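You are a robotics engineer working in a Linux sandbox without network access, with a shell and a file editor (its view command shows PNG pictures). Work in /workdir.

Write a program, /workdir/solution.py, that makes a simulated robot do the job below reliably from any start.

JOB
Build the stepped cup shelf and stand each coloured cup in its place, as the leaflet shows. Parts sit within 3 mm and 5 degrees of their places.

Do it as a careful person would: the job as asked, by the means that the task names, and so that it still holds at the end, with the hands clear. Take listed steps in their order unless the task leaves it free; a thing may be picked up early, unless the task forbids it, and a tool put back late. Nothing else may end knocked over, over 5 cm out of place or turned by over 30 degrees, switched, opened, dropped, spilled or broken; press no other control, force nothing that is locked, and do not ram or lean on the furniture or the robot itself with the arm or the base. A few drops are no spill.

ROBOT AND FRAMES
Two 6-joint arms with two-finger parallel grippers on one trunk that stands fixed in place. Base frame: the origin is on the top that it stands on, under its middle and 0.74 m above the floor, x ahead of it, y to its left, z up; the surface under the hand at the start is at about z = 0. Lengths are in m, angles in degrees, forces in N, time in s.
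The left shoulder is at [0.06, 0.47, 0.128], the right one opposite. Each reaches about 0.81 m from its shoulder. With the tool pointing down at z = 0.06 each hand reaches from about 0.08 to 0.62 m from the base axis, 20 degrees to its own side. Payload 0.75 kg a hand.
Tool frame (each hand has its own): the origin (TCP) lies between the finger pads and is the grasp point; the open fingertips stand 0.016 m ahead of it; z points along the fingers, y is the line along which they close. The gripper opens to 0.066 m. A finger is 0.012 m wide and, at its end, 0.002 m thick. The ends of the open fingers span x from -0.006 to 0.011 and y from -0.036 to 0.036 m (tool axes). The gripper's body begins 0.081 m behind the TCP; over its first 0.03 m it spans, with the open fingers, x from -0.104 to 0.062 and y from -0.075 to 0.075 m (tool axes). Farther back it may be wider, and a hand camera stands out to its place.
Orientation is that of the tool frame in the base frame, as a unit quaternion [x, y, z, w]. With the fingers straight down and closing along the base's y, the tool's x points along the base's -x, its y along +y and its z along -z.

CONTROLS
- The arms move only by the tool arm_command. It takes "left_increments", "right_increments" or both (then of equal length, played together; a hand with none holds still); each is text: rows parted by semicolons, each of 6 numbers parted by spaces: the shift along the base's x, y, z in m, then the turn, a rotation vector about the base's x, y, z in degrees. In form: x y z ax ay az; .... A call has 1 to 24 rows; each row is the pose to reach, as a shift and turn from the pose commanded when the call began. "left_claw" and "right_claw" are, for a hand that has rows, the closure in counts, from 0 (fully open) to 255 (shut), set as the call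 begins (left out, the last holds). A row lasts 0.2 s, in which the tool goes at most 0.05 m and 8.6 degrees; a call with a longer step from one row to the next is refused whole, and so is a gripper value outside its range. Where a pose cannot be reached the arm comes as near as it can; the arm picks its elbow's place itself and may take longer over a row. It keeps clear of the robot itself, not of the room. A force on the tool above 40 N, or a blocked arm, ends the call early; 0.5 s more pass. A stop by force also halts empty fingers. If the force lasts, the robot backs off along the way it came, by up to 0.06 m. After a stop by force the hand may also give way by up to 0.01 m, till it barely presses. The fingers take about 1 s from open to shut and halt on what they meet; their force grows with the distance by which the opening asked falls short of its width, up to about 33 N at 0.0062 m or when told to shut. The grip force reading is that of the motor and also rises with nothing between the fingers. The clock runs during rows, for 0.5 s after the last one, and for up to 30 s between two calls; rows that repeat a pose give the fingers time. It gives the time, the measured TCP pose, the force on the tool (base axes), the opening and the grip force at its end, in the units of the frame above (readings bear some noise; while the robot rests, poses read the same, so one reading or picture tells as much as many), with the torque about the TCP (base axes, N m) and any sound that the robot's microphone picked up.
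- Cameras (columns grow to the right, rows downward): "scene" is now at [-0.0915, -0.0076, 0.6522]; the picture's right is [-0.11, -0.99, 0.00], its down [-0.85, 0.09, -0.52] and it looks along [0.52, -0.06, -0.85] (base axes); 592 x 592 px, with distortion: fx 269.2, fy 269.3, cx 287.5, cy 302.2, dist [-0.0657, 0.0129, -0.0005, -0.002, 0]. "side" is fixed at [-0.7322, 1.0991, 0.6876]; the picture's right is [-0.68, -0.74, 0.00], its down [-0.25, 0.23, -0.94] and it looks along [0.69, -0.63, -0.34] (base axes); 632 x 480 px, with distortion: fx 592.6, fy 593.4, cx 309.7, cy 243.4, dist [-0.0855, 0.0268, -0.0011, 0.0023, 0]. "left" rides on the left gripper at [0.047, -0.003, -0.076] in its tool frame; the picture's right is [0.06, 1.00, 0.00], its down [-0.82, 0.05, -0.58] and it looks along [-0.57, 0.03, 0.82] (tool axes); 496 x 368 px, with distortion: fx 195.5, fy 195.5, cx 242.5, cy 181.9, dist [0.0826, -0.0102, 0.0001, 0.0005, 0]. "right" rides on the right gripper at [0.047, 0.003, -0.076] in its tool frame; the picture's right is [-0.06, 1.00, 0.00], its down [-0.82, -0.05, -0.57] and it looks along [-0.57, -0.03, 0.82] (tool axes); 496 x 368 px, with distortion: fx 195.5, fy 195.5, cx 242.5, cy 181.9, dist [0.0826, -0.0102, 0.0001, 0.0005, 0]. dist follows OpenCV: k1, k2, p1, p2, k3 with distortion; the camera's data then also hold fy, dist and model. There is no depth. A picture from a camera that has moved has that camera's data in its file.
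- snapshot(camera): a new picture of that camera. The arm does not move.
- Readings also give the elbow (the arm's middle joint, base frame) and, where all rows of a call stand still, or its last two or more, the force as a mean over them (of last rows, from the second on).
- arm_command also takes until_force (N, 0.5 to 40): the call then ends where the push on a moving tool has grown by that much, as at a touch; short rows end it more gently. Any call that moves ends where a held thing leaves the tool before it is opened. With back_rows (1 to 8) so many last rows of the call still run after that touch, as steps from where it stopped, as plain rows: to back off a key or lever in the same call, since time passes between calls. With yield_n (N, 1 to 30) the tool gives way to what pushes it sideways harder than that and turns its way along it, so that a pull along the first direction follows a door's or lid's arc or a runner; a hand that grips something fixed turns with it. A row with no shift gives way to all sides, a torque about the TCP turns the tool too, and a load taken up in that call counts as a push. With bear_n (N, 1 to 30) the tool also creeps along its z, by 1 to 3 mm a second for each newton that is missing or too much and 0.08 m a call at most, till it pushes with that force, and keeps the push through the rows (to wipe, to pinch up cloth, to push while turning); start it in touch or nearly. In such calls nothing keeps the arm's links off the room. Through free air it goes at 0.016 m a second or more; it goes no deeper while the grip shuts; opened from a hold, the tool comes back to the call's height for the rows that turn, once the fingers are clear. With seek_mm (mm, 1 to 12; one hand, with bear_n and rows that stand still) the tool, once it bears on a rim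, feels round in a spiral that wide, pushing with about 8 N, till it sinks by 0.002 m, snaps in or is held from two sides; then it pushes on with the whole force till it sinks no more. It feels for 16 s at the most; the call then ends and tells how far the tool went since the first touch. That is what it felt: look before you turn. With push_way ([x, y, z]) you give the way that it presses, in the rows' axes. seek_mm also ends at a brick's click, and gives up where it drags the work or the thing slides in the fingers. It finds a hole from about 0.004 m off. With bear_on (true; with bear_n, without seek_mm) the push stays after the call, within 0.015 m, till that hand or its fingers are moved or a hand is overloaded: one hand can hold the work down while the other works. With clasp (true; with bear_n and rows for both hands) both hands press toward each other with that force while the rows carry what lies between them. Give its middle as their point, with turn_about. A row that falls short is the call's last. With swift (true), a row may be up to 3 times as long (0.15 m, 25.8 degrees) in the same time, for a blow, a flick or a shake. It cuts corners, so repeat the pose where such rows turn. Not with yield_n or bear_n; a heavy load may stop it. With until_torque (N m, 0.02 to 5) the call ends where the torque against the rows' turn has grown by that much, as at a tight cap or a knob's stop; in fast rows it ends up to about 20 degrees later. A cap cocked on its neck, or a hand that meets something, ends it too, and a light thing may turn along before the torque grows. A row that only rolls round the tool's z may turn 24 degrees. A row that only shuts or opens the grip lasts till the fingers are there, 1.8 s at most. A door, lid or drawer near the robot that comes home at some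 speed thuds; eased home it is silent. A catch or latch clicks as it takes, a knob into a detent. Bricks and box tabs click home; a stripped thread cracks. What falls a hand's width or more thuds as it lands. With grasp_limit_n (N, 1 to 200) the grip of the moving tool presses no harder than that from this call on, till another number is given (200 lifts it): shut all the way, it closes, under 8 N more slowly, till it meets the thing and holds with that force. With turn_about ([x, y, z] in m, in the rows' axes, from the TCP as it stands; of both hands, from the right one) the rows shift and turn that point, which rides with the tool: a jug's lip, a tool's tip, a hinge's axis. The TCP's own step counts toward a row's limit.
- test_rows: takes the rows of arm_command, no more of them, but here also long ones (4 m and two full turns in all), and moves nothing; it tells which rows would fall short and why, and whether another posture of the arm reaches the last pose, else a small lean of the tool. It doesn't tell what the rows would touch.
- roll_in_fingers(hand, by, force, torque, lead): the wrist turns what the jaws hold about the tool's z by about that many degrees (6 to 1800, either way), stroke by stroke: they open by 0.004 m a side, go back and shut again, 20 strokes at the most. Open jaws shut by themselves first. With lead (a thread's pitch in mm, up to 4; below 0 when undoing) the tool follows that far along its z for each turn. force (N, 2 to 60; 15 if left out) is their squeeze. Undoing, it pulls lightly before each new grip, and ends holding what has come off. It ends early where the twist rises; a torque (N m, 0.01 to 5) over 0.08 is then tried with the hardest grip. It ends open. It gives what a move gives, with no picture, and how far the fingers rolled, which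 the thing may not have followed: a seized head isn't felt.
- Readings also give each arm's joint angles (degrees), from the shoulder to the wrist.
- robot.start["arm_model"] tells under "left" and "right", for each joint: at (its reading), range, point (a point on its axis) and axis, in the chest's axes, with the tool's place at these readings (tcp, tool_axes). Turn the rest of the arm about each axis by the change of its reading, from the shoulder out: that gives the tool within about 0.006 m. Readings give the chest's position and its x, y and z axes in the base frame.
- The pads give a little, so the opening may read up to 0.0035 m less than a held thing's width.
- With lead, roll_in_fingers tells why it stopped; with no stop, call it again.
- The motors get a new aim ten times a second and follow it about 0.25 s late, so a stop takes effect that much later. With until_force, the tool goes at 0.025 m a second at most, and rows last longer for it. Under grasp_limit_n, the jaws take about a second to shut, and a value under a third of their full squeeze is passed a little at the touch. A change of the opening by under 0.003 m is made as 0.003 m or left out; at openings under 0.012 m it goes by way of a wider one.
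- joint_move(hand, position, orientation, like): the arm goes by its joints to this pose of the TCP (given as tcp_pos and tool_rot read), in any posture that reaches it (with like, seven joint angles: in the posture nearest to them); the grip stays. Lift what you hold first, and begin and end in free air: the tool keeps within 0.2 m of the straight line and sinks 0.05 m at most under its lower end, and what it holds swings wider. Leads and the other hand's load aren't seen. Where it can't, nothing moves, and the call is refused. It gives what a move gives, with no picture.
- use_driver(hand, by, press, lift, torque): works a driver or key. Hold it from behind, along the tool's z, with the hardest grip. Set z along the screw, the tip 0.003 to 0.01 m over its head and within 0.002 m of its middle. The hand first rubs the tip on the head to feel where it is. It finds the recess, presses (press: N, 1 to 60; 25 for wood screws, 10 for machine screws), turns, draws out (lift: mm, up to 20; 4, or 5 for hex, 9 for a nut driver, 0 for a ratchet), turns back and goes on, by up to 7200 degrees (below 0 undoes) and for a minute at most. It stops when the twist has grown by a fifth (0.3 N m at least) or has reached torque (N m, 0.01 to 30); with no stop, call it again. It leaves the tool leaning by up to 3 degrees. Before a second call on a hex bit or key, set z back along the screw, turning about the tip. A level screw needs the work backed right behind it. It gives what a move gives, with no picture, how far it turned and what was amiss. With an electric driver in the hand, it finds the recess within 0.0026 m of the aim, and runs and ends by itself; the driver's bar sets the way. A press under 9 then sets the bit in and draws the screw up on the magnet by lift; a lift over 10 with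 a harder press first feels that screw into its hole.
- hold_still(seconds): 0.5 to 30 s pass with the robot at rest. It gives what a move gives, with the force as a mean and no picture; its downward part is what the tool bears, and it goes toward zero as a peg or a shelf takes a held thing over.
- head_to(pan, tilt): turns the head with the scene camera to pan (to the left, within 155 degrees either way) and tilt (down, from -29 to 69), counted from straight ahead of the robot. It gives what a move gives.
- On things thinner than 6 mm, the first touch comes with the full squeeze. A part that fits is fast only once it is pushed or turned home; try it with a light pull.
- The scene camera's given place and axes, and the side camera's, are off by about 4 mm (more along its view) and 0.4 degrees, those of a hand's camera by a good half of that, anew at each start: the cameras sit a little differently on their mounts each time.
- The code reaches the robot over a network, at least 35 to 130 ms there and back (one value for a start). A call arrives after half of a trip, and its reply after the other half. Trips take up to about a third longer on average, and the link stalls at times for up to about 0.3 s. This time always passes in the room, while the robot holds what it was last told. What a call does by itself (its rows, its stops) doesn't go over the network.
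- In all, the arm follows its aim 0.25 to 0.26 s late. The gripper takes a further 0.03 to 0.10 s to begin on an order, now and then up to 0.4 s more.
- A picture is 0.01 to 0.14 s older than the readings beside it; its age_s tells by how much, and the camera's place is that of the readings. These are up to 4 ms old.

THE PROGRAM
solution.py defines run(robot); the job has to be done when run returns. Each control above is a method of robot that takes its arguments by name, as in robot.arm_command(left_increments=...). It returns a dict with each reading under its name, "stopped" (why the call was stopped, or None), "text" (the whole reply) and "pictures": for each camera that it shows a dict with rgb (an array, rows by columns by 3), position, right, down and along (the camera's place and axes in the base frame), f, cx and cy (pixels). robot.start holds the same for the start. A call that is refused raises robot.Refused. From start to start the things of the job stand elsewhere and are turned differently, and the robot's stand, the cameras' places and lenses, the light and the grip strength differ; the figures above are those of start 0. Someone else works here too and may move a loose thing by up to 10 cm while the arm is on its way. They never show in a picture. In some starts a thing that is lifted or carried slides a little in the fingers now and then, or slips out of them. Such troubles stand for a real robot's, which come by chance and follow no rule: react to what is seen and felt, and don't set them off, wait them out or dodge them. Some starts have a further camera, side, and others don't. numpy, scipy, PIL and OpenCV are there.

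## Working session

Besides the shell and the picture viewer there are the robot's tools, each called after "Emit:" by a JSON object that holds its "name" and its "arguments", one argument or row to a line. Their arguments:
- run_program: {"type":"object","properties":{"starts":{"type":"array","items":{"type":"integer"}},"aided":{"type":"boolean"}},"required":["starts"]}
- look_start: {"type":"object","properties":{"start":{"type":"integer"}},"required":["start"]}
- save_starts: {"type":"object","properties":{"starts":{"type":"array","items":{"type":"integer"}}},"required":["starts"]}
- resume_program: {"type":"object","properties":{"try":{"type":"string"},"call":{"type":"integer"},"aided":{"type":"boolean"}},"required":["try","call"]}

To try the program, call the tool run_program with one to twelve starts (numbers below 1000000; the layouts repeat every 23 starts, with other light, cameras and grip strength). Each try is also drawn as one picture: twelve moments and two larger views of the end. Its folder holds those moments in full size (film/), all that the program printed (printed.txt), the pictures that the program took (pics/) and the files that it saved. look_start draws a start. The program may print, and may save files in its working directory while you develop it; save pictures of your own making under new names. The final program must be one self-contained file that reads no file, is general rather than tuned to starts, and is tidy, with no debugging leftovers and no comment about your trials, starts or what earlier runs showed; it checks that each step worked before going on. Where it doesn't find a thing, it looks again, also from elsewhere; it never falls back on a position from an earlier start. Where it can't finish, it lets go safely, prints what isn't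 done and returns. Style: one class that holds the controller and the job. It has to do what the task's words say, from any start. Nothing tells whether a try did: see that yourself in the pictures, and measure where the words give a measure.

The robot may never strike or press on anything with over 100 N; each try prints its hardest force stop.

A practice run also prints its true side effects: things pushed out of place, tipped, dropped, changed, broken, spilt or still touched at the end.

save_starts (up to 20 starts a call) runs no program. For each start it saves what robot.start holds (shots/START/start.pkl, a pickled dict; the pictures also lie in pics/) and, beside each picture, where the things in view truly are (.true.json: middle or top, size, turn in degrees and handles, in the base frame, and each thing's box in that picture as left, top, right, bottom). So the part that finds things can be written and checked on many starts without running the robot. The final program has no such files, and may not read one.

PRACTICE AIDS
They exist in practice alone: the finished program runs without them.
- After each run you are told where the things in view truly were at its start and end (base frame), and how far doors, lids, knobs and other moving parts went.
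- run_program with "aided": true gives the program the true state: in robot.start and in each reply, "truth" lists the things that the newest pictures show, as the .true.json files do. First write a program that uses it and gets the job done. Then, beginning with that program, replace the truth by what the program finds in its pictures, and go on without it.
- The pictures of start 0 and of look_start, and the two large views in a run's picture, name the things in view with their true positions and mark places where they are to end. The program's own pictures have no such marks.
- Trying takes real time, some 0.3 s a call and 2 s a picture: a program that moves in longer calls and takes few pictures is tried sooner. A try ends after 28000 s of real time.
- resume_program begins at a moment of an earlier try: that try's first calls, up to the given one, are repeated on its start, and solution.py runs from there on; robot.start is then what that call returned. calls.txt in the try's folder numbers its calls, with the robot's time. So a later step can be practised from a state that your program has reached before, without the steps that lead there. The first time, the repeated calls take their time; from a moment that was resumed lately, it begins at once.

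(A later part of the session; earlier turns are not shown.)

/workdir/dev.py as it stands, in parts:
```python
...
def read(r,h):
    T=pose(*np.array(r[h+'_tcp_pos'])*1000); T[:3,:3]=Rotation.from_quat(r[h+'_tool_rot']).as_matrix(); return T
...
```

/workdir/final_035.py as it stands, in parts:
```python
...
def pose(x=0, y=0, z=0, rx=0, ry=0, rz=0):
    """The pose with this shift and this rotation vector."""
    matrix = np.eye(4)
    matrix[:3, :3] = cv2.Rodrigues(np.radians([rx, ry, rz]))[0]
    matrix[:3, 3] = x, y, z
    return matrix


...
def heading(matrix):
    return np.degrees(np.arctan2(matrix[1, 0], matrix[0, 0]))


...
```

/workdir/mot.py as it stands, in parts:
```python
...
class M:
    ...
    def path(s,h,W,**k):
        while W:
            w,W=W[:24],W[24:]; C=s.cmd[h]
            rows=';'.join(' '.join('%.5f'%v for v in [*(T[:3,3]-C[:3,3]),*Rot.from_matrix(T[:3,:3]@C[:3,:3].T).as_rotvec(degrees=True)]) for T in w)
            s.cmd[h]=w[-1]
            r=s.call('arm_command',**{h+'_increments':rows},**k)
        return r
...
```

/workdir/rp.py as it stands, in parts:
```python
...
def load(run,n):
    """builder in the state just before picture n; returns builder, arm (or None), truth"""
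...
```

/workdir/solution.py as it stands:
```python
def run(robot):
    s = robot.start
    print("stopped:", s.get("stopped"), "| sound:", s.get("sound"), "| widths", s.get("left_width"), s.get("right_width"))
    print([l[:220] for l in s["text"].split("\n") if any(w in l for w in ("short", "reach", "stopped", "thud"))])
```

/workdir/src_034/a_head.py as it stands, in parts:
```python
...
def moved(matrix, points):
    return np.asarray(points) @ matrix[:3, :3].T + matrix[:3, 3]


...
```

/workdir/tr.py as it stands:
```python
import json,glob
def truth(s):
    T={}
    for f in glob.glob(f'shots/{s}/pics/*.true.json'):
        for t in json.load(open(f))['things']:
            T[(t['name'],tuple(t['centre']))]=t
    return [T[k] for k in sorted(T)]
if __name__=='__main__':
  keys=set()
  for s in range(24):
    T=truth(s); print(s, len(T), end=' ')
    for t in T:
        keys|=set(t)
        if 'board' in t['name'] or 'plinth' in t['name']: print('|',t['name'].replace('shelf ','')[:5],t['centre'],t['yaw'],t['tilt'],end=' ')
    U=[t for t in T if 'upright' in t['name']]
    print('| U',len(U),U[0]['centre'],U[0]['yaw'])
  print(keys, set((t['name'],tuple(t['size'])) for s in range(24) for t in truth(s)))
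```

Emit:
{"name": "resume_program", "arguments": {
  "try": "034_start161",
  "call": 53
}}

```text
start 161: the program ran to its end; ended at 148 s after 0 calls; force stops 0; side effects: curio plinth is still touched; picture: runs/038_start161/film.png
truly, at the start (base frame, m): shelf plinth middle [0.257, -0.046, 0.012], turned 2.0 degrees; shelf upright middle [0.423, 0.333, 0.044], turned -93.0 degrees; shelf upright middle [0.42, 0.283, 0.044], turned -93.0 degrees; shelf upright middle [0.417, 0.234, 0.044], turned -93.0 degrees; glazed cup middle [0.085, 0.06, 0.015], turned -143.0 degrees; glazed cup middle [0.319, 0.189, 0.015], turned -2.0 degrees; long shelf board middle [0.399, -0.362, 0.018], turned -4.0 degrees; shelf upright middle [0.414, 0.184, 0.044], turned -93.0 degrees; shelf upright middle [0.511, 0.328, 0.044], turned -93.0 degrees; shelf upright middle [0.508, 0.278, 0.044], turned -93.0 degrees; glazed cup middle [0.333, 0.375, 0.015], turned -89.0 degrees; glazed cup middle [0.291, 0.102, 0.015], turned -134.0 degrees; medium shelf board middle [0.409, -0.549, 0.013], turned 109.0 degrees; shelf upright middle [0.505, 0.228, 0.044], turned -93.0 degrees; shelf upright middle [0.502, 0.178, 0.044], turned -93.0 degrees; glazed cup middle [0.13, 0.292, 0.015], turned -81.0 degrees
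truly, at the end (base frame, m): shelf plinth middle [0.233, 0.036, 0.012], turned -70.0 degrees; shelf upright middle [0.423, 0.333, 0.044], turned -93.0 degrees; shelf upright middle [0.42, 0.283, 0.044], turned -93.0 degrees; shelf upright middle [0.417, 0.234, 0.044], turned -93.0 degrees; glazed cup middle [0.085, 0.06, 0.015], turned -143.0 degrees; glazed cup middle [0.319, 0.189, 0.015], turned -2.0 degrees; long shelf board middle [0.399, -0.362, 0.018], turned -4.0 degrees; shelf upright middle [0.414, 0.184, 0.044], turned -93.0 degrees; shelf upright middle [0.511, 0.328, 0.044], turned -93.0 degrees; shelf upright middle [0.508, 0.278, 0.044], turned -93.0 degrees; glazed cup middle [0.333, 0.375, 0.015], turned -89.0 degrees; glazed cup middle [0.295, 0.11, 0.015], turned -144.0 degrees; medium shelf board middle [0.409, -0.549, 0.013], turned 109.0 degrees; shelf upright middle [0.505, 0.228, 0.044], turned -93.0 degrees; shelf upright middle [0.502, 0.178, 0.044], turned -93.0 degrees; glazed cup middle [0.13, 0.292, 0.015], turned -81.0 degrees
stopped: None | sound: None | widths 0.018 0.066
[]
```

Emit:
{"name": "resume_program", "arguments": {
  "try": "035_start181",
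  "call": 539
}}

```text
start 181: the program ran to its end; ended at 1118 s after 0 calls; force stops 0; side effects: none; picture: runs/039_start181/film.png
truly, at the start (base frame, m): shelf plinth middle [0.352, -0.029, 0.012], turned -90.0 degrees; shelf upright middle [0.396, 0.325, 0.044], turned -90.0 degrees; shelf upright middle [0.396, 0.275, 0.044], turned -90.0 degrees; shelf upright middle [0.396, 0.225, 0.044], turned -90.0 degrees; glazed cup middle [0.254, 0.026, 0.015], turned 89.0 degrees; glazed cup middle [0.293, 0.413, 0.015], turned 130.0 degrees; long shelf board middle [0.19, -0.179, 0.006], turned 85.0 degrees; shelf upright middle [0.396, 0.175, 0.044], turned -90.0 degrees; shelf upright middle [0.484, 0.325, 0.044], turned -90.0 degrees; shelf upright middle [0.484, 0.275, 0.044], turned -90.0 degrees; glazed cup middle [0.188, 0.02, 0.015], turned 1.0 degrees; glazed cup middle [0.444, 0.066, 0.015], turned -81.0 degrees; medium shelf board middle [0.482, -0.492, 0.006], turned -135.0 degrees; shelf upright middle [0.484, 0.225, 0.044], turned -90.0 degrees; shelf upright middle [0.484, 0.175, 0.044], turned -90.0 degrees; glazed cup middle [0.133, 0.308, 0.015], turned -7.0 degrees
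truly, at the end (base frame, m): shelf plinth middle [0.215, 0.03, 0.012], turned -84.0 degrees; shelf upright middle [0.227, -0.08, 0.12], turned 96.0 degrees; shelf upright middle [0.229, -0.102, 0.052], turned -84.0 degrees; shelf upright middle [0.212, 0.059, 0.052], turned -84.0 degrees; glazed cup middle [0.206, 0.11, 0.039], turned 67.0 degrees; glazed cup middle [0.293, 0.413, 0.015], turned 130.0 degrees; long shelf board middle [0.215, 0.029, 0.086], turned -84.0 degrees; shelf upright middle [0.201, 0.161, 0.052], turned -84.0 degrees; shelf upright middle [0.215, 0.038, 0.188], turned -84.0 degrees; shelf upright middle [0.207, 0.117, 0.188], turned -84.0 degrees; glazed cup middle [0.211, 0.075, 0.107], turned 8.0 degrees; glazed cup middle [0.222, -0.035, 0.107], turned -103.0 degrees; medium shelf board middle [0.216, 0.029, 0.154], turned -84.0 degrees; shelf upright middle [0.218, 0.01, 0.12], turned -84.0 degrees; shelf upright middle [0.204, 0.139, 0.12], turned -84.0 degrees; glazed cup middle [0.223, -0.035, 0.175], turned -120.0 degrees
stopped: stopped in row 4 (right hand): the held thing left the tool; the commanded pose is now the measured one | sound: None | widths 0.0659 0.0
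['stopped in row 4 (right hand): the held thing left the tool; the commanded pose is now the measured one']
```

Emit:
{"name": "resume_program", "arguments": {
  "try": "034_start161",
  "call": 56
}}

```text
start 161: the program ran to its end; ended at 152 s after 0 calls; force stops 0; side effects: curio plinth is still touched; picture: runs/040_start161/film.png
truly, at the start (base frame, m): shelf plinth middle [0.257, -0.046, 0.012], turned 2.0 degrees; shelf upright middle [0.423, 0.333, 0.044], turned -93.0 degrees; shelf upright middle [0.42, 0.283, 0.044], turned -93.0 degrees; shelf upright middle [0.417, 0.234, 0.044], turned -93.0 degrees; glazed cup middle [0.085, 0.06, 0.015], turned -143.0 degrees; glazed cup middle [0.319, 0.189, 0.015], turned -2.0 degrees; long shelf board middle [0.399, -0.362, 0.018], turned -4.0 degrees; shelf upright middle [0.414, 0.184, 0.044], turned -93.0 degrees; shelf upright middle [0.511, 0.328, 0.044], turned -93.0 degrees; shelf upright middle [0.508, 0.278, 0.044], turned -93.0 degrees; glazed cup middle [0.333, 0.375, 0.015], turned -89.0 degrees; glazed cup middle [0.291, 0.102, 0.015], turned -134.0 degrees; medium shelf board middle [0.409, -0.549, 0.013], turned 109.0 degrees; shelf upright middle [0.505, 0.228, 0.044], turned -93.0 degrees; shelf upright middle [0.502, 0.178, 0.044], turned -93.0 degrees; glazed cup middle [0.13, 0.292, 0.015], turned -81.0 degrees
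truly, at the end (base frame, m): shelf plinth middle [0.229, 0.038, 0.02], turned -73.0 degrees; shelf upright middle [0.423, 0.333, 0.044], turned -93.0 degrees; shelf upright middle [0.42, 0.283, 0.044], turned -93.0 degrees; shelf upright middle [0.417, 0.234, 0.044], turned -93.0 degrees; glazed cup middle [0.085, 0.06, 0.015], turned -143.0 degrees; glazed cup middle [0.319, 0.189, 0.015], turned -2.0 degrees; long shelf board middle [0.399, -0.362, 0.018], turned -4.0 degrees; shelf upright middle [0.414, 0.184, 0.044], turned -93.0 degrees; shelf upright middle [0.511, 0.328, 0.044], turned -93.0 degrees; shelf upright middle [0.508, 0.278, 0.044], turned -93.0 degrees; glazed cup middle [0.333, 0.375, 0.015], turned -89.0 degrees; glazed cup middle [0.295, 0.11, 0.015], turned -144.0 degrees; medium shelf board middle [0.409, -0.549, 0.013], turned 109.0 degrees; shelf upright middle [0.505, 0.228, 0.044], turned -93.0 degrees; shelf upright middle [0.502, 0.178, 0.044], turned -93.0 degrees; glazed cup middle [0.13, 0.292, 0.015], turned -81.0 degrees
stopped: stopped in row 4 (left hand): the held thing left the tool; the commanded pose is now the measured one | sound: None | widths 0.0166 0.066
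['stopped in row 4 (left hand): the held thing left the tool; the commanded pose is now the measured one']
```

```bash
cd /workdir && cp final_035.py solution.py && export OMP_NUM_THREADS=1 && cat > t79.py <<'E'
from dev import *
def P(T):
    t=[t for t in T or [] if 'plinth' in t['name']]
    return (np.r_[np.array(t[0]['centre'])*1000,t[0]['yaw']]) if t else None
def cups(T): return np.array([t['centre'] for t in T if 'cup' in t['name']])*1000
for d in sorted(glob.glob('runs/02[5-9]*')+glob.glob('runs/030*')):
    if not os.path.exists(d+'/calls.pkl'): continue
    C=pickle.load(open(d+'/calls.pkl','rb'))
    for i,(n,name,k,r) in enumerate(C):
        h=[x[:-5] for x in k if x.endswith('_claw') and k[x]==round(255*(1-19.5/66))]
        if not h: continue
        h=h[0]
        j=next((j for j in range(i,min(i+16,len(C))) if C[j][2].get(h+'_claw')==255),None)
        e=next((j for j in range(i,min(i+20,len(C))) if C[j][2].get(h+'_claw')==round(255*(1-17/66))),None)
        if j is None or e is None: print(d[5:],'aborted'); continue
        T0,T1=read(C[j][3],h),read(C[e-1][3],h)
        before=next((P(c[3].get('truth')) for c in C[j::-1] if P(c[3].get('truth')) is not None),None)
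        after=next((P(c[3].get('truth')) for c in C[e:] if c[1]=='snapshot' and P(c[3].get('truth')) is not None),None)
        turn=heading(T1@inv(T0))
        s=f"{d[5:]} {h[0]} w0 {C[j][3][h+'_width']*1e3:.1f} w1 {C[e-1][3][h+'_width']*1e3:.1f} w2 {C[e][3][h+'_width']*1e3:.1f} shift {norm((T1-T0)[:2,3]):.0f} turn {turn:.0f}"
        if before is not None and after is not None:
            exp=T1@inv(T0)@pose(*before[:3],rz=before[3])
            s+=f" true turn {(after[3]-before[3]+180)%360-180:.0f} off {norm(exp[:2,3]-after[:2]):.0f}"
        print(s,'STOP' if any(c[3].get('stopped') for c in C[j:e+3]) else '')
E
python3 t79.py | sed 's/_start/ /'
```

```text
025 1 l w0 13.7 w1 15.2 w2 17.2 shift 133 turn 4 true turn 12 off 19 
025 1 r w0 13.7 w1 13.7 w2 17.5 shift 48 turn -9 true turn -10 off 3 
025 17 r w0 13.3 w1 14.5 w2 16.8 shift 98 turn -7 true turn -14 off 15 
025 17 l w0 13.3 w1 13.3 w2 17.4 shift 49 turn 9 true turn 10 off 4 
025 19 l w0 13.5 w1 19.8 w2 20.0 shift 221 turn -87 true turn -64 off 51 
025 19 r w0 13.5 w1 13.5 w2 17.5 shift 125 turn -26 true turn -26 off 1 
026 46 r w0 13.3 w1 15.1 w2 17.3 shift 217 turn -90 true turn -82 off 30 
026 48 l w0 13.5 w1 13.5 w2 17.5 shift 157 turn 1 true turn 2 off 3 
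026 49 l w0 13.5 w1 14.8 w2 17.3 shift 114 turn 7 true turn 15 off 19 
026 49 r w0 13.5 w1 13.5 w2 17.5 shift 57 turn -10 true turn -11 off 3 
026 50 l w0 13.4 w1 15.5 w2 17.4 shift 153 turn 3 true turn 12 off 23 
026 50 r w0 13.4 w1 13.4 w2 17.5 shift 56 turn -12 true turn -12 off 1 
026 51 l w0 13.4 w1 13.4 w2 17.3 shift 239 turn 50 true turn 49 off 1 
026 52 r w0 13.4 w1 18.1 w2 18.3 shift 184 turn -76 true turn -59 off 57 
026 52 l w0 13.4 w1 13.4 w2 17.5 shift 91 turn -18 true turn -18 off 2 
026 53 l w0 13.6 w1 15.7 w2 17.7 shift 192 turn 3 true turn 12 off 24 
026 54 l w0 13.5 w1 17.8 w2 18.2 shift 220 turn -90 true turn -73 off 44 
026 54 r w0 13.5 w1 13.5 w2 17.5 shift 101 turn -21 true turn -21 off 5 
026 55 l w0 13.5 w1 14.1 w2 17.1 shift 172 turn 19 true turn 22 off 9 
026 56 r w0 13.6 w1 17.6 w2 17.6 shift 221 turn -5 true turn -7 off 20 STOP
026 57 l w0 13.4 w1 13.4 w2 17.4 shift 110 turn -2 true turn -2 off 2 
026 58 l w0 13.7 w1 13.7 w2 17.6 shift 243 turn 2 true turn 2 off 1 
027 48 l w0 13.5 w1 13.5 w2 17.5 shift 158 turn 1 true turn 2 off 4 
027 56 l w0 13.6 w1 13.6 w2 17.6 shift 229 turn -2 true turn -1 off 3 
027 59 r w0 13.6 w1 16.7 w2 17.4 shift 167 turn -88 true turn -74 off 38 
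027 59 l w0 13.6 w1 13.9 w2 17.0 shift 49 turn -14 true turn -11 off 4 
027 60 r w0 13.5 w1 16.5 w2 17.2 shift 131 turn -2 true turn -16 off 37 
027 60 l w0 13.5 w1 13.5 w2 17.5 shift 92 turn 18 true turn 19 off 1 
027 61 l w0 13.5 w1 15.9 w2 16.5 shift 84 turn -2 true turn 9 off 29 
027 61 r w0 13.5 w1 13.5 w2 17.3 shift 69 turn -14 true turn -15 off 1 
027 62 r w0 13.6 w1 13.6 w2 17.7 shift 55 turn -13 true turn -13 off 1 
027 63 r w0 13.4 w1 14.6 w2 16.9 shift 97 turn -7 true turn -13 off 14 
027 63 l w0 13.4 w1 13.4 w2 17.4 shift 47 turn 9 true turn 9 off 4 
027 64 r w0 13.4 w1 14.7 w2 17.3 shift 208 turn -92 true turn -86 off 18 
027 65 l w0 13.5 w1 19.8 w2 19.8 shift 217 turn -87 true turn -64 off 51 
027 65 r w0 13.5 w1 13.5 w2 17.5 shift 124 turn -26 true turn -26 off 3 
027 66 l w0 13.3 w1 14.5 w2 17.4 shift 164 turn 2 true turn 7 off 11 
027 67 r w0 13.3 w1 15.5 w2 17.8 shift 151 turn -2 true turn -12 off 24 
027 67 l w0 13.3 w1 13.3 w2 17.4 shift 65 turn 13 true turn 13 off 2 
027 68 l w0 13.6 w1 13.6 w2 16.6 shift 230 turn 1 true turn 3 off 5 
029 107 l w0 13.3 w1 15.8 w2 16.9 shift 88 turn -2 true turn 9 off 30 
029 107 r w0 13.3 w1 13.3 w2 17.3 shift 69 turn -14 true turn -14 off 2 
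029 112 l w0 13.4 w1 14.3 w2 17.4 shift 163 turn 3 true turn 7 off 11 
029 112 r w0 13.4 w1 13.4 w2 17.4 shift 41 turn -8 true turn -8 off 2 
029 113 r w0 13.4 w1 14.8 w2 17.4 shift 116 turn 0 true turn -8 off 18 
029 113 l w0 13.4 w1 13.4 w2 17.5 shift 47 turn 10 true turn 10 off 1 
029 114 l w0 13.5 w1 13.5 w2 17.5 shift 230 turn 1 true turn 2 off 1 
029 115 r w0 13.5 w1 13.5 w2 17.4 shift 229 turn -92 true turn -92 off 10 
029 116 l w0 13.4 w1 14.4 w2 17.3 shift 135 turn 3 true turn 9 off 13 
029 117 l w0 13.5 w1 13.5 w2 17.5 shift 174 turn 1 true turn 2 off 5 
029 118 l w0 13.4 w1 15.5 w2 17.6 shift 119 turn 6 true turn 17 off 26 
029 118 r w0 13.4 w1 13.4 w2 17.5 shift 61 turn -12 true turn -12 off 2 
029 119 l w0 13.4 w1 13.5 w2 17.5 shift 189 turn 3 true turn 5 off 4 
029 120 l w0 13.4 w1 13.4 w2 17.4 shift 268 turn 51 true turn 51 off 1 
029 121 r w0 13.7 w1 18.2 w2 18.2 shift 180 turn -76 true turn -59 off 58 
029 121 l w0 13.7 w1 14.1 w2 17.1 shift 53 turn -17 true turn -14 off 9 
029 122 l w0 13.4 w1 14.4 w2 17.3 shift 163 turn 2 true turn 6 off 11 
030 123 l w0 13.6 w1 19.8 w2 19.8 shift 219 turn -90 true turn -68 off 54 
030 123 r w0 13.6 w1 13.6 w2 17.5 shift 122 turn -26 true turn -25 off 7 
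030 124 l w0 13.3 w1 13.3 w2 17.5 shift 173 turn 19 true turn 19 off 3 
030 125 l w0 13.5 w1 13.5 w2 17.5 shift 226 turn -2 true turn -1 off 3 
030 126 l w0 13.7 w1 13.7 w2 17.6 shift 111 turn -2 true turn -2 off 1 
030 127 l w0 13.3 w1 13.3 w2 17.4 shift 248 turn 2 true turn 3 off 1 
030 128 r w0 13.5 w1 15.8 w2 16.8 shift 175 turn -87 true turn -77 off 31 
030 129 r w0 13.3 w1 16.3 w2 17.3 shift 131 turn -2 true turn -15 off 34 
030 129 l w0 13.3 w1 13.3 w2 17.3 shift 90 turn 17 true turn 18 off 1 
030 130 l w0 13.3 w1 15.6 w2 17.0 shift 83 turn -2 true turn 9 off 29 
030 130 r w0 13.3 w1 13.3 w2 17.3 shift 65 turn -14 true turn -14 off 2 
030 131 r w0 13.4 w1 13.4 w2 17.4 shift 55 turn -14 true turn -13 off 2 
030 132 r w0 13.5 w1 14.6 w2 16.7 shift 99 turn -7 true turn -13 off 13 
030 132 l w0 13.5 w1 13.5 w2 17.5 shift 47 turn 9 true turn 9 off 4 
030 133 r w0 13.5 w1 15.3 w2 17.5 shift 200 turn -92 true turn -84 off 23 
030 134 l w0 13.3 w1 18.4 w2 18.6 shift 218 turn -88 true turn -68 off 42 
030 134 r w0 13.3 w1 13.3 w2 17.4 shift 104 turn -22 true turn -22 off 2 
```

```bash
cd /workdir && export OMP_NUM_THREADS=1 && cat > t80.py <<'E'
from dev import *
# true positions of things before a drag and their first true position after it
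def things(T): return [(t['name'].split()[1][:3] if 'cup' in t['name'] else t['name'][:4],np.array(t['centre'])*1000,t['yaw'],t['tilt']) for t in T or [] if 'plinth' not in t['name']]
def P(T):
    t=[t for t in T or [] if 'plinth' in t['name']]
    return pose(*np.array(t[0]['centre'])*1000,rz=t[0]['yaw']) if t else None
for d in sorted(glob.glob('runs/02[5-9]*')+glob.glob('runs/030*')):
    if not os.path.exists(d+'/calls.pkl'): continue
    C=pickle.load(open(d+'/calls.pkl','rb'))
    for i,(n,name,k,r) in enumerate(C):
        h=[x[:-5] for x in k if x.endswith('_claw') and k[x]==round(255*(1-19.5/66))]
        if not h: continue
        h=h[0]
        e=next((j for j in range(i,min(i+20,len(C))) if C[j][2].get(h+'_claw')==round(255*(1-17/66))),None)
        if e is None: continue
        B=[]
        for c in C[:i][::-1]:
            if c[1]=='snapshot': B+=things(c[3].get('truth'))
        A=[];Pl=None
        for c in C[e:]:
            if c[1]=='snapshot':
                A+=things(c[3].get('truth')); Pl=P(c[3].get('truth')) if Pl is None else Pl
            if any(x.endswith('_claw') and c[2][x]==255 for x in c[2]): break
        if Pl is None: continue
        out=set()
        for nm,p,y,t in A:
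            b=[q for q in B if q[0]==nm]
            if not b: continue
            q=min(b,key=lambda q:norm(q[1]-p)); dd=norm(q[1]-p)
            loc=np.abs(moved(inv(Pl),p)[:2])-(155,52); gap=norm(np.maximum(loc,0))
            if 1.5<dd<70 and gap<90: out.add(f'{nm} moved {dd:.0f} gap {gap:.0f} tilt {t}')
            elif nm=='cup' and gap<30: out.add(f'near cup gap {gap:.0f}')
        if out: print(d[5:],n,out)
E
python3 t80.py | sed 's/_start/ /'
```

```text
025 19 44 {'near cup gap 23'}
026 54 62 {'cup moved 23 gap 20 tilt 0'}
026 56 131 {'shel moved 15 gap 76 tilt 0'}
027 65 45 {'near cup gap 25'}
029 115 48 {'cup moved 55 gap 54 tilt 0'}
030 123 77 {'cup moved 33 gap 21 tilt 0'}
030 128 53 {'cup moved 4 gap 67 tilt 0'}
```

```bash
cd /workdir && cmp solution.py runs/035_start199/solution.py && echo "solution.py is the tested final" && export OMP_NUM_THREADS=1 && cat > t81.py <<'E'
from dev import *
def P(T):
    t=[t for t in T or [] if 'plinth' in t['name']]
    return (np.r_[np.array(t[0]['centre'])*1000,t[0]['yaw']]) if t else None
def drags(pattern):
  D=[]
  for d in sorted(sum((glob.glob(p) for p in pattern),[])):
    if not os.path.exists(d+'/calls.pkl'): continue
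    C=pickle.load(open(d+'/calls.pkl','rb'))
    for i,(n,name,k,r) in enumerate(C):
        h=[x[:-5] for x in k if x.endswith('_claw') and k[x]==round(255*(1-19.5/66))]
        if not h: continue
        h=h[0]
        j=next((j for j in range(i,min(i+16,len(C))) if C[j][2].get(h+'_claw')==255),None)
        if j is None: continue
        e=next((q for q in range(j+1,min(j+10,len(C))) if h+'_claw' in C[q][2]),None)
        if e is None or any(c[3].get('stopped') for c in C[j:e]): continue
        before=next((P(c[3].get('truth')) for c in C[j::-1] if P(c[3].get('truth')) is not None),None)
        after=next((P(c[3].get('truth')) for c in C[e:] if c[1]=='snapshot' and P(c[3].get('truth')) is not None),None)
        if before is None or after is None: continue
        T0,T1=read(C[j][3],h),read(C[e-1][3],h)
        path=[np.zeros(3)]
        for c in C[j+1:e-1]:
            R=np.array([[float(x) for x in row.split()] for row in c[2][h+'_increments'].split(';')])
            base=path[-1]; path+=[base+(1000*r[0],1000*r[1],r[5]) for r in R]
        path=np.array(path); got=np.r_[(T1-T0)[:2,3],heading(T1@inv(T0))]
        path+=(got-path[-1])*np.linspace(0,1,len(path))[:,None]
        a=143*np.sign(moved(inv(pose(*before[:3],rz=before[3])),T0[:3,3])[0])
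        D.append(Record(name=d[5:],path=path,a=a,yaw=before[3],twist=(after[3]-before[3]-got[2]+180)%360-180,dw=1e3*(C[e-1][3][h+'_width']-C[j][3][h+'_width']),hand=h,f=C[j][3][h+'_grasp_force']))
  return D
def sim(d,rho,c):
    yaw=np.radians(d.yaw); a=d.a
    for p,q in zip(d.path,d.path[1:]):
        dx,dy=(q-p)[:2]; u=dx*np.cos(yaw)+dy*np.sin(yaw); w=-dx*np.sin(yaw)+dy*np.cos(yaw)
        want=np.radians(d.yaw+q[2])-yaw
        turns=np.linspace(want,a*w/(a*a+rho*rho),200); vy=w-a*turns
        tq=(rho*rho*turns-a*vy)/(np.sqrt(u*u+vy*vy+(rho*turns)**2)+1e-9)
        yaw+=turns[np.argmax(np.abs(tq)<=c)]
    return np.degrees(yaw)-d.yaw-d.path[-1,2]
if __name__=='__main__':
    D=drags(['runs/02[5-9]*','runs/030*']); T=np.array([d.twist for d in D]); res=[]
    for rho in (60,80,100,120,140,163):
        row=[]
        for c in (70,85,100,110,120,130,140):
            e=np.array([sim(d,rho,c) for d in D])-T; row.append(np.sqrt((e**2).mean())); res.append((row[-1],rho,c))
        print(rho,np.array(row))
    _,rho,c=min(res); print(len(D),'rms of twist itself %.1f'%np.sqrt((T**2).mean()),rho,c)
    print(' '.join('%s:%.0f/%.0f'%(d.name.split('t')[-1],d.twist,sim(d,rho,c)) for d in D))
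E
python3 t81.py
```

```text
solution.py is the tested final
60 [11.65 10.13  9.02  8.32  7.69  7.38  8.02]
80 [9.89 8.53 7.54 7.36 7.29 7.6  8.09]
100 [8.7  7.03 6.41 6.4  7.05 7.74 8.12]
120 [9.3  6.69 5.36 5.83 6.54 7.21 8.02]
140 [11.33  8.56  6.38  5.64  5.85  6.53  7.12]
163 [14.16 11.81  9.51  8.21  7.12  6.37  6.14]
74 rms of twist itself 8.1 120 100
1:8/5 1:-1/0 17:-7/-3 17:1/-0 19:23/9 19:0/0 46:8/8 48:1/6 49:8/5 49:-1/0 50:9/5 50:-0/0 51:-1/0 52:17/5 52:0/0 53:9/5 54:17/9 54:-0/0 55:3/-0 56:-2/-17 57:0/0 58:0/0 48:1/6 56:1/-0 59:14/30 59:3/-0 60:-14/-12 60:1/-0 61:11/10 61:-1/0 62:0/-0 63:-6/-3 63:0/-0 64:6/5 65:23/9 65:0/0 66:5/7 67:-10/-10 67:0/-0 68:2/-0 107:11/10 107:-0/0 112:4/5 112:-0/0 113:-8/-3 113:0/-0 114:1/0 115:-0/0 116:6/6 117:1/8 118:11/6 118:0/0 119:2/7 120:0/0 121:17/7 121:3/-0 122:4/3 123:22/9 123:1/0 124:-0/-0 125:1/-0 126:0/0 127:1/0 128:10/29 129:-13/-12 129:1/-0 130:11/10 130:-0/0 131:1/-0 132:-6/-3 132:0/-0 133:8/8 134:20/10 134:0/0
```

```bash
cd /workdir && export OMP_NUM_THREADS=1 && cat > t82.py <<'E'
from t81 import *
def sim2(d,L,s,gain,w2=0):
    yaw=np.radians(d.yaw); sg=np.sign(d.a)
    for p,q in zip(d.path,d.path[1:]):
        dx,dy=(q-p)[:2]; u=dx*np.cos(yaw)+dy*np.sin(yaw); w=-dx*np.sin(yaw)+dy*np.cos(yaw)
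        want=np.radians(d.yaw+q[2])-yaw
        turns=np.linspace(want,w/(sg*L),200); vy=w-sg*L*turns
        tq=np.mean([vy/(np.hypot(u+k*w2*turns,vy)+1e-9) for k in (1,-1)],0)
        ok=np.abs(tq)<=s+gain*np.abs(np.degrees(want-turns))
        yaw+=turns[np.argmax(ok)]
    return np.degrees(yaw)-d.yaw-d.path[-1,2]
D=drags(['runs/02[5-9]*','runs/030*']); T=np.array([d.twist for d in D]); res=[]
for L,s,g,w2 in product((200,240,270,298),(0.5,0.6,0.7,0.8,0.9,0.95),(0,0.01,0.02,0.04),(0,52)):
    e=np.array([sim2(d,L,s,g,w2) for d in D])-T; res.append((np.sqrt((e**2).mean()),L,s,g,w2))
for r in sorted(res)[:8]: print(np.array(r))
r=min(res)
print(' '.join('%s:%.0f/%.0f'%(d.name.split('t')[-1],d.twist,sim2(d,*r[1:])) for d in D))
for d in D:
    if d.name.split('t')[-1] in ('19','52','54','59','46','115','48','117','1','60'):
        c,s=np.cos(np.radians(d.yaw)),np.sin(np.radians(d.yaw)); k=np.linspace(0,len(d.path)-1,6).astype(int); p=d.path[k]
        print(d.name,d.hand[0],'a',d.a,'tw %.0f'%d.twist,'dw %.1f'%d.dw,'f',d.f,' '.join('(%.0f %.0f %.0f)'%(x*c+y*s,-x*s+y*c,t) for x,y,t in p[1:]))
E
python3 t82.py
```

```text
[  2.58 298.     0.6    0.02   0.  ]
[  2.67 298.     0.6    0.02  52.  ]
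[  2.74 270.     0.6    0.02   0.  ]
[  2.94 270.     0.6    0.02  52.  ]
[  3.09 298.     0.7    0.01  52.  ]
[  3.2  298.     0.8    0.01   0.  ]
[  3.23 240.     0.6    0.02   0.  ]
[  3.27 298.     0.7    0.02   0.  ]
1:8/7 1:-1/0 17:-7/-7 17:1/0 19:23/19 19:0/1 46:8/13 48:1/7 49:8/10 49:-1/-0 50:9/6 50:-0/0 51:-1/0 52:17/14 52:0/2 53:9/5 54:17/20 54:-0/0 55:3/-0 56:-2/-14 57:0/0 58:0/0 48:1/7 56:1/-0 59:14/9 59:3/2 60:-14/-15 60:1/-0 61:11/12 61:-1/0 62:0/1 63:-6/-7 63:0/-0 64:6/4 65:23/19 65:0/1 66:5/6 67:-10/-10 67:0/-0 68:2/-0 107:11/12 107:-0/0 112:4/5 112:-0/0 113:-8/-4 113:0/-0 114:1/0 115:-0/0 116:6/7 117:1/8 118:11/10 118:0/0 119:2/5 120:0/0 121:17/17 121:3/5 122:4/3 123:22/20 123:1/1 124:-0/-0 125:1/-0 126:0/0 127:1/0 128:10/13 129:-13/-15 129:1/-0 130:11/13 130:-0/0 131:1/0 132:-6/-7 132:0/-0 133:8/5 134:20/19 134:0/1
025_start1 l a -143.0 tw 8 dw 1.5 f 28.2 (-9 -27 1) (-21 -52 2) (-34 -83 2) (-46 -108 3) (-53 -123 4)
025_start1 r a 143.0 tw -1 dw 0.0 f 28.2 (-3 -12 -2) (-3 -24 -4) (-4 -36 -7) (-5 -48 -9) (-5 -48 -9)
025_start19 l a 143.0 tw 23 dw 6.3 f 22.8 (40 -29 -4) (65 -90 -20) (57 -154 -42) (19 -207 -70) (-15 -221 -87)
025_start19 r a -143.0 tw 0 dw 0.0 f 22.8 (4 25 -6) (8 51 -11) (14 83 -18) (20 108 -23) (24 123 -26)
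026_start46 r a 143.0 tw 8 dw 1.8 f 30.8 (-23 -39 -23) (-77 -70 -48) (-118 -80 -63) (-172 -81 -80) (-204 -75 -90)
026_start48 l a -143.0 tw 1 dw 0.0 f 33.2 (-13 -28 0) (-31 -56 0) (-51 -91 1) (-69 -120 1) (-79 -136 1)
026_start52 r a 143.0 tw 17 dw 4.7 f 27.8 (-8 -38 -19) (-38 -72 -38) (-84 -99 -57) (-122 -111 -70) (-143 -115 -76)
026_start52 l a -143.0 tw 0 dw 0.0 f 27.3 (9 12 -0) (10 37 -5) (9 61 -10) (9 84 -16) (9 90 -18)
026_start54 l a 143.0 tw 17 dw 4.3 f 32.9 (12 -47 -15) (5 -101 -32) (-9 -144 -49) (-47 -193 -75) (-74 -208 -90)
026_start54 r a -143.0 tw -0 dw 0.0 f 33.0 (4 25 -6) (5 50 -11) (8 76 -16) (11 101 -21) (10 100 -21)
027_start48 l a -143.0 tw 1 dw 0.0 f 33.5 (-15 -28 0) (-32 -58 0) (-52 -91 0) (-69 -121 1) (-79 -137 1)
027_start59 r a 143.0 tw 14 dw 3.1 f 25.0 (-2 -20 -20) (-30 -36 -41) (-71 -41 -61) (-132 -32 -80) (-166 -25 -88)
027_start59 l a -143.0 tw 3 dw 0.3 f 25.1 (4 11 -3) (5 24 -7) (3 36 -10) (3 48 -14) (2 49 -14)
027_start60 r a 143.0 tw -14 dw 3.0 f 32.9 (-3 -28 -0) (-2 -56 -1) (-2 -88 -1) (-2 -116 -1) (-2 -131 -2)
027_start60 l a -143.0 tw 1 dw 0.0 f 33.1 (3 -23 5) (5 -47 9) (7 -71 14) (10 -93 18) (9 -92 18)
029_start115 r a 143.0 tw -0 dw 0.0 f 32.6 (-12 -66 -26) (-54 -115 -51) (-118 -129 -74) (-179 -101 -87) (-216 -76 -92)
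029_start117 l a -143.0 tw 1 dw 0.0 f 32.9 (-14 -33 0) (-31 -66 0) (-51 -104 0) (-68 -137 0) (-78 -155 1)
```

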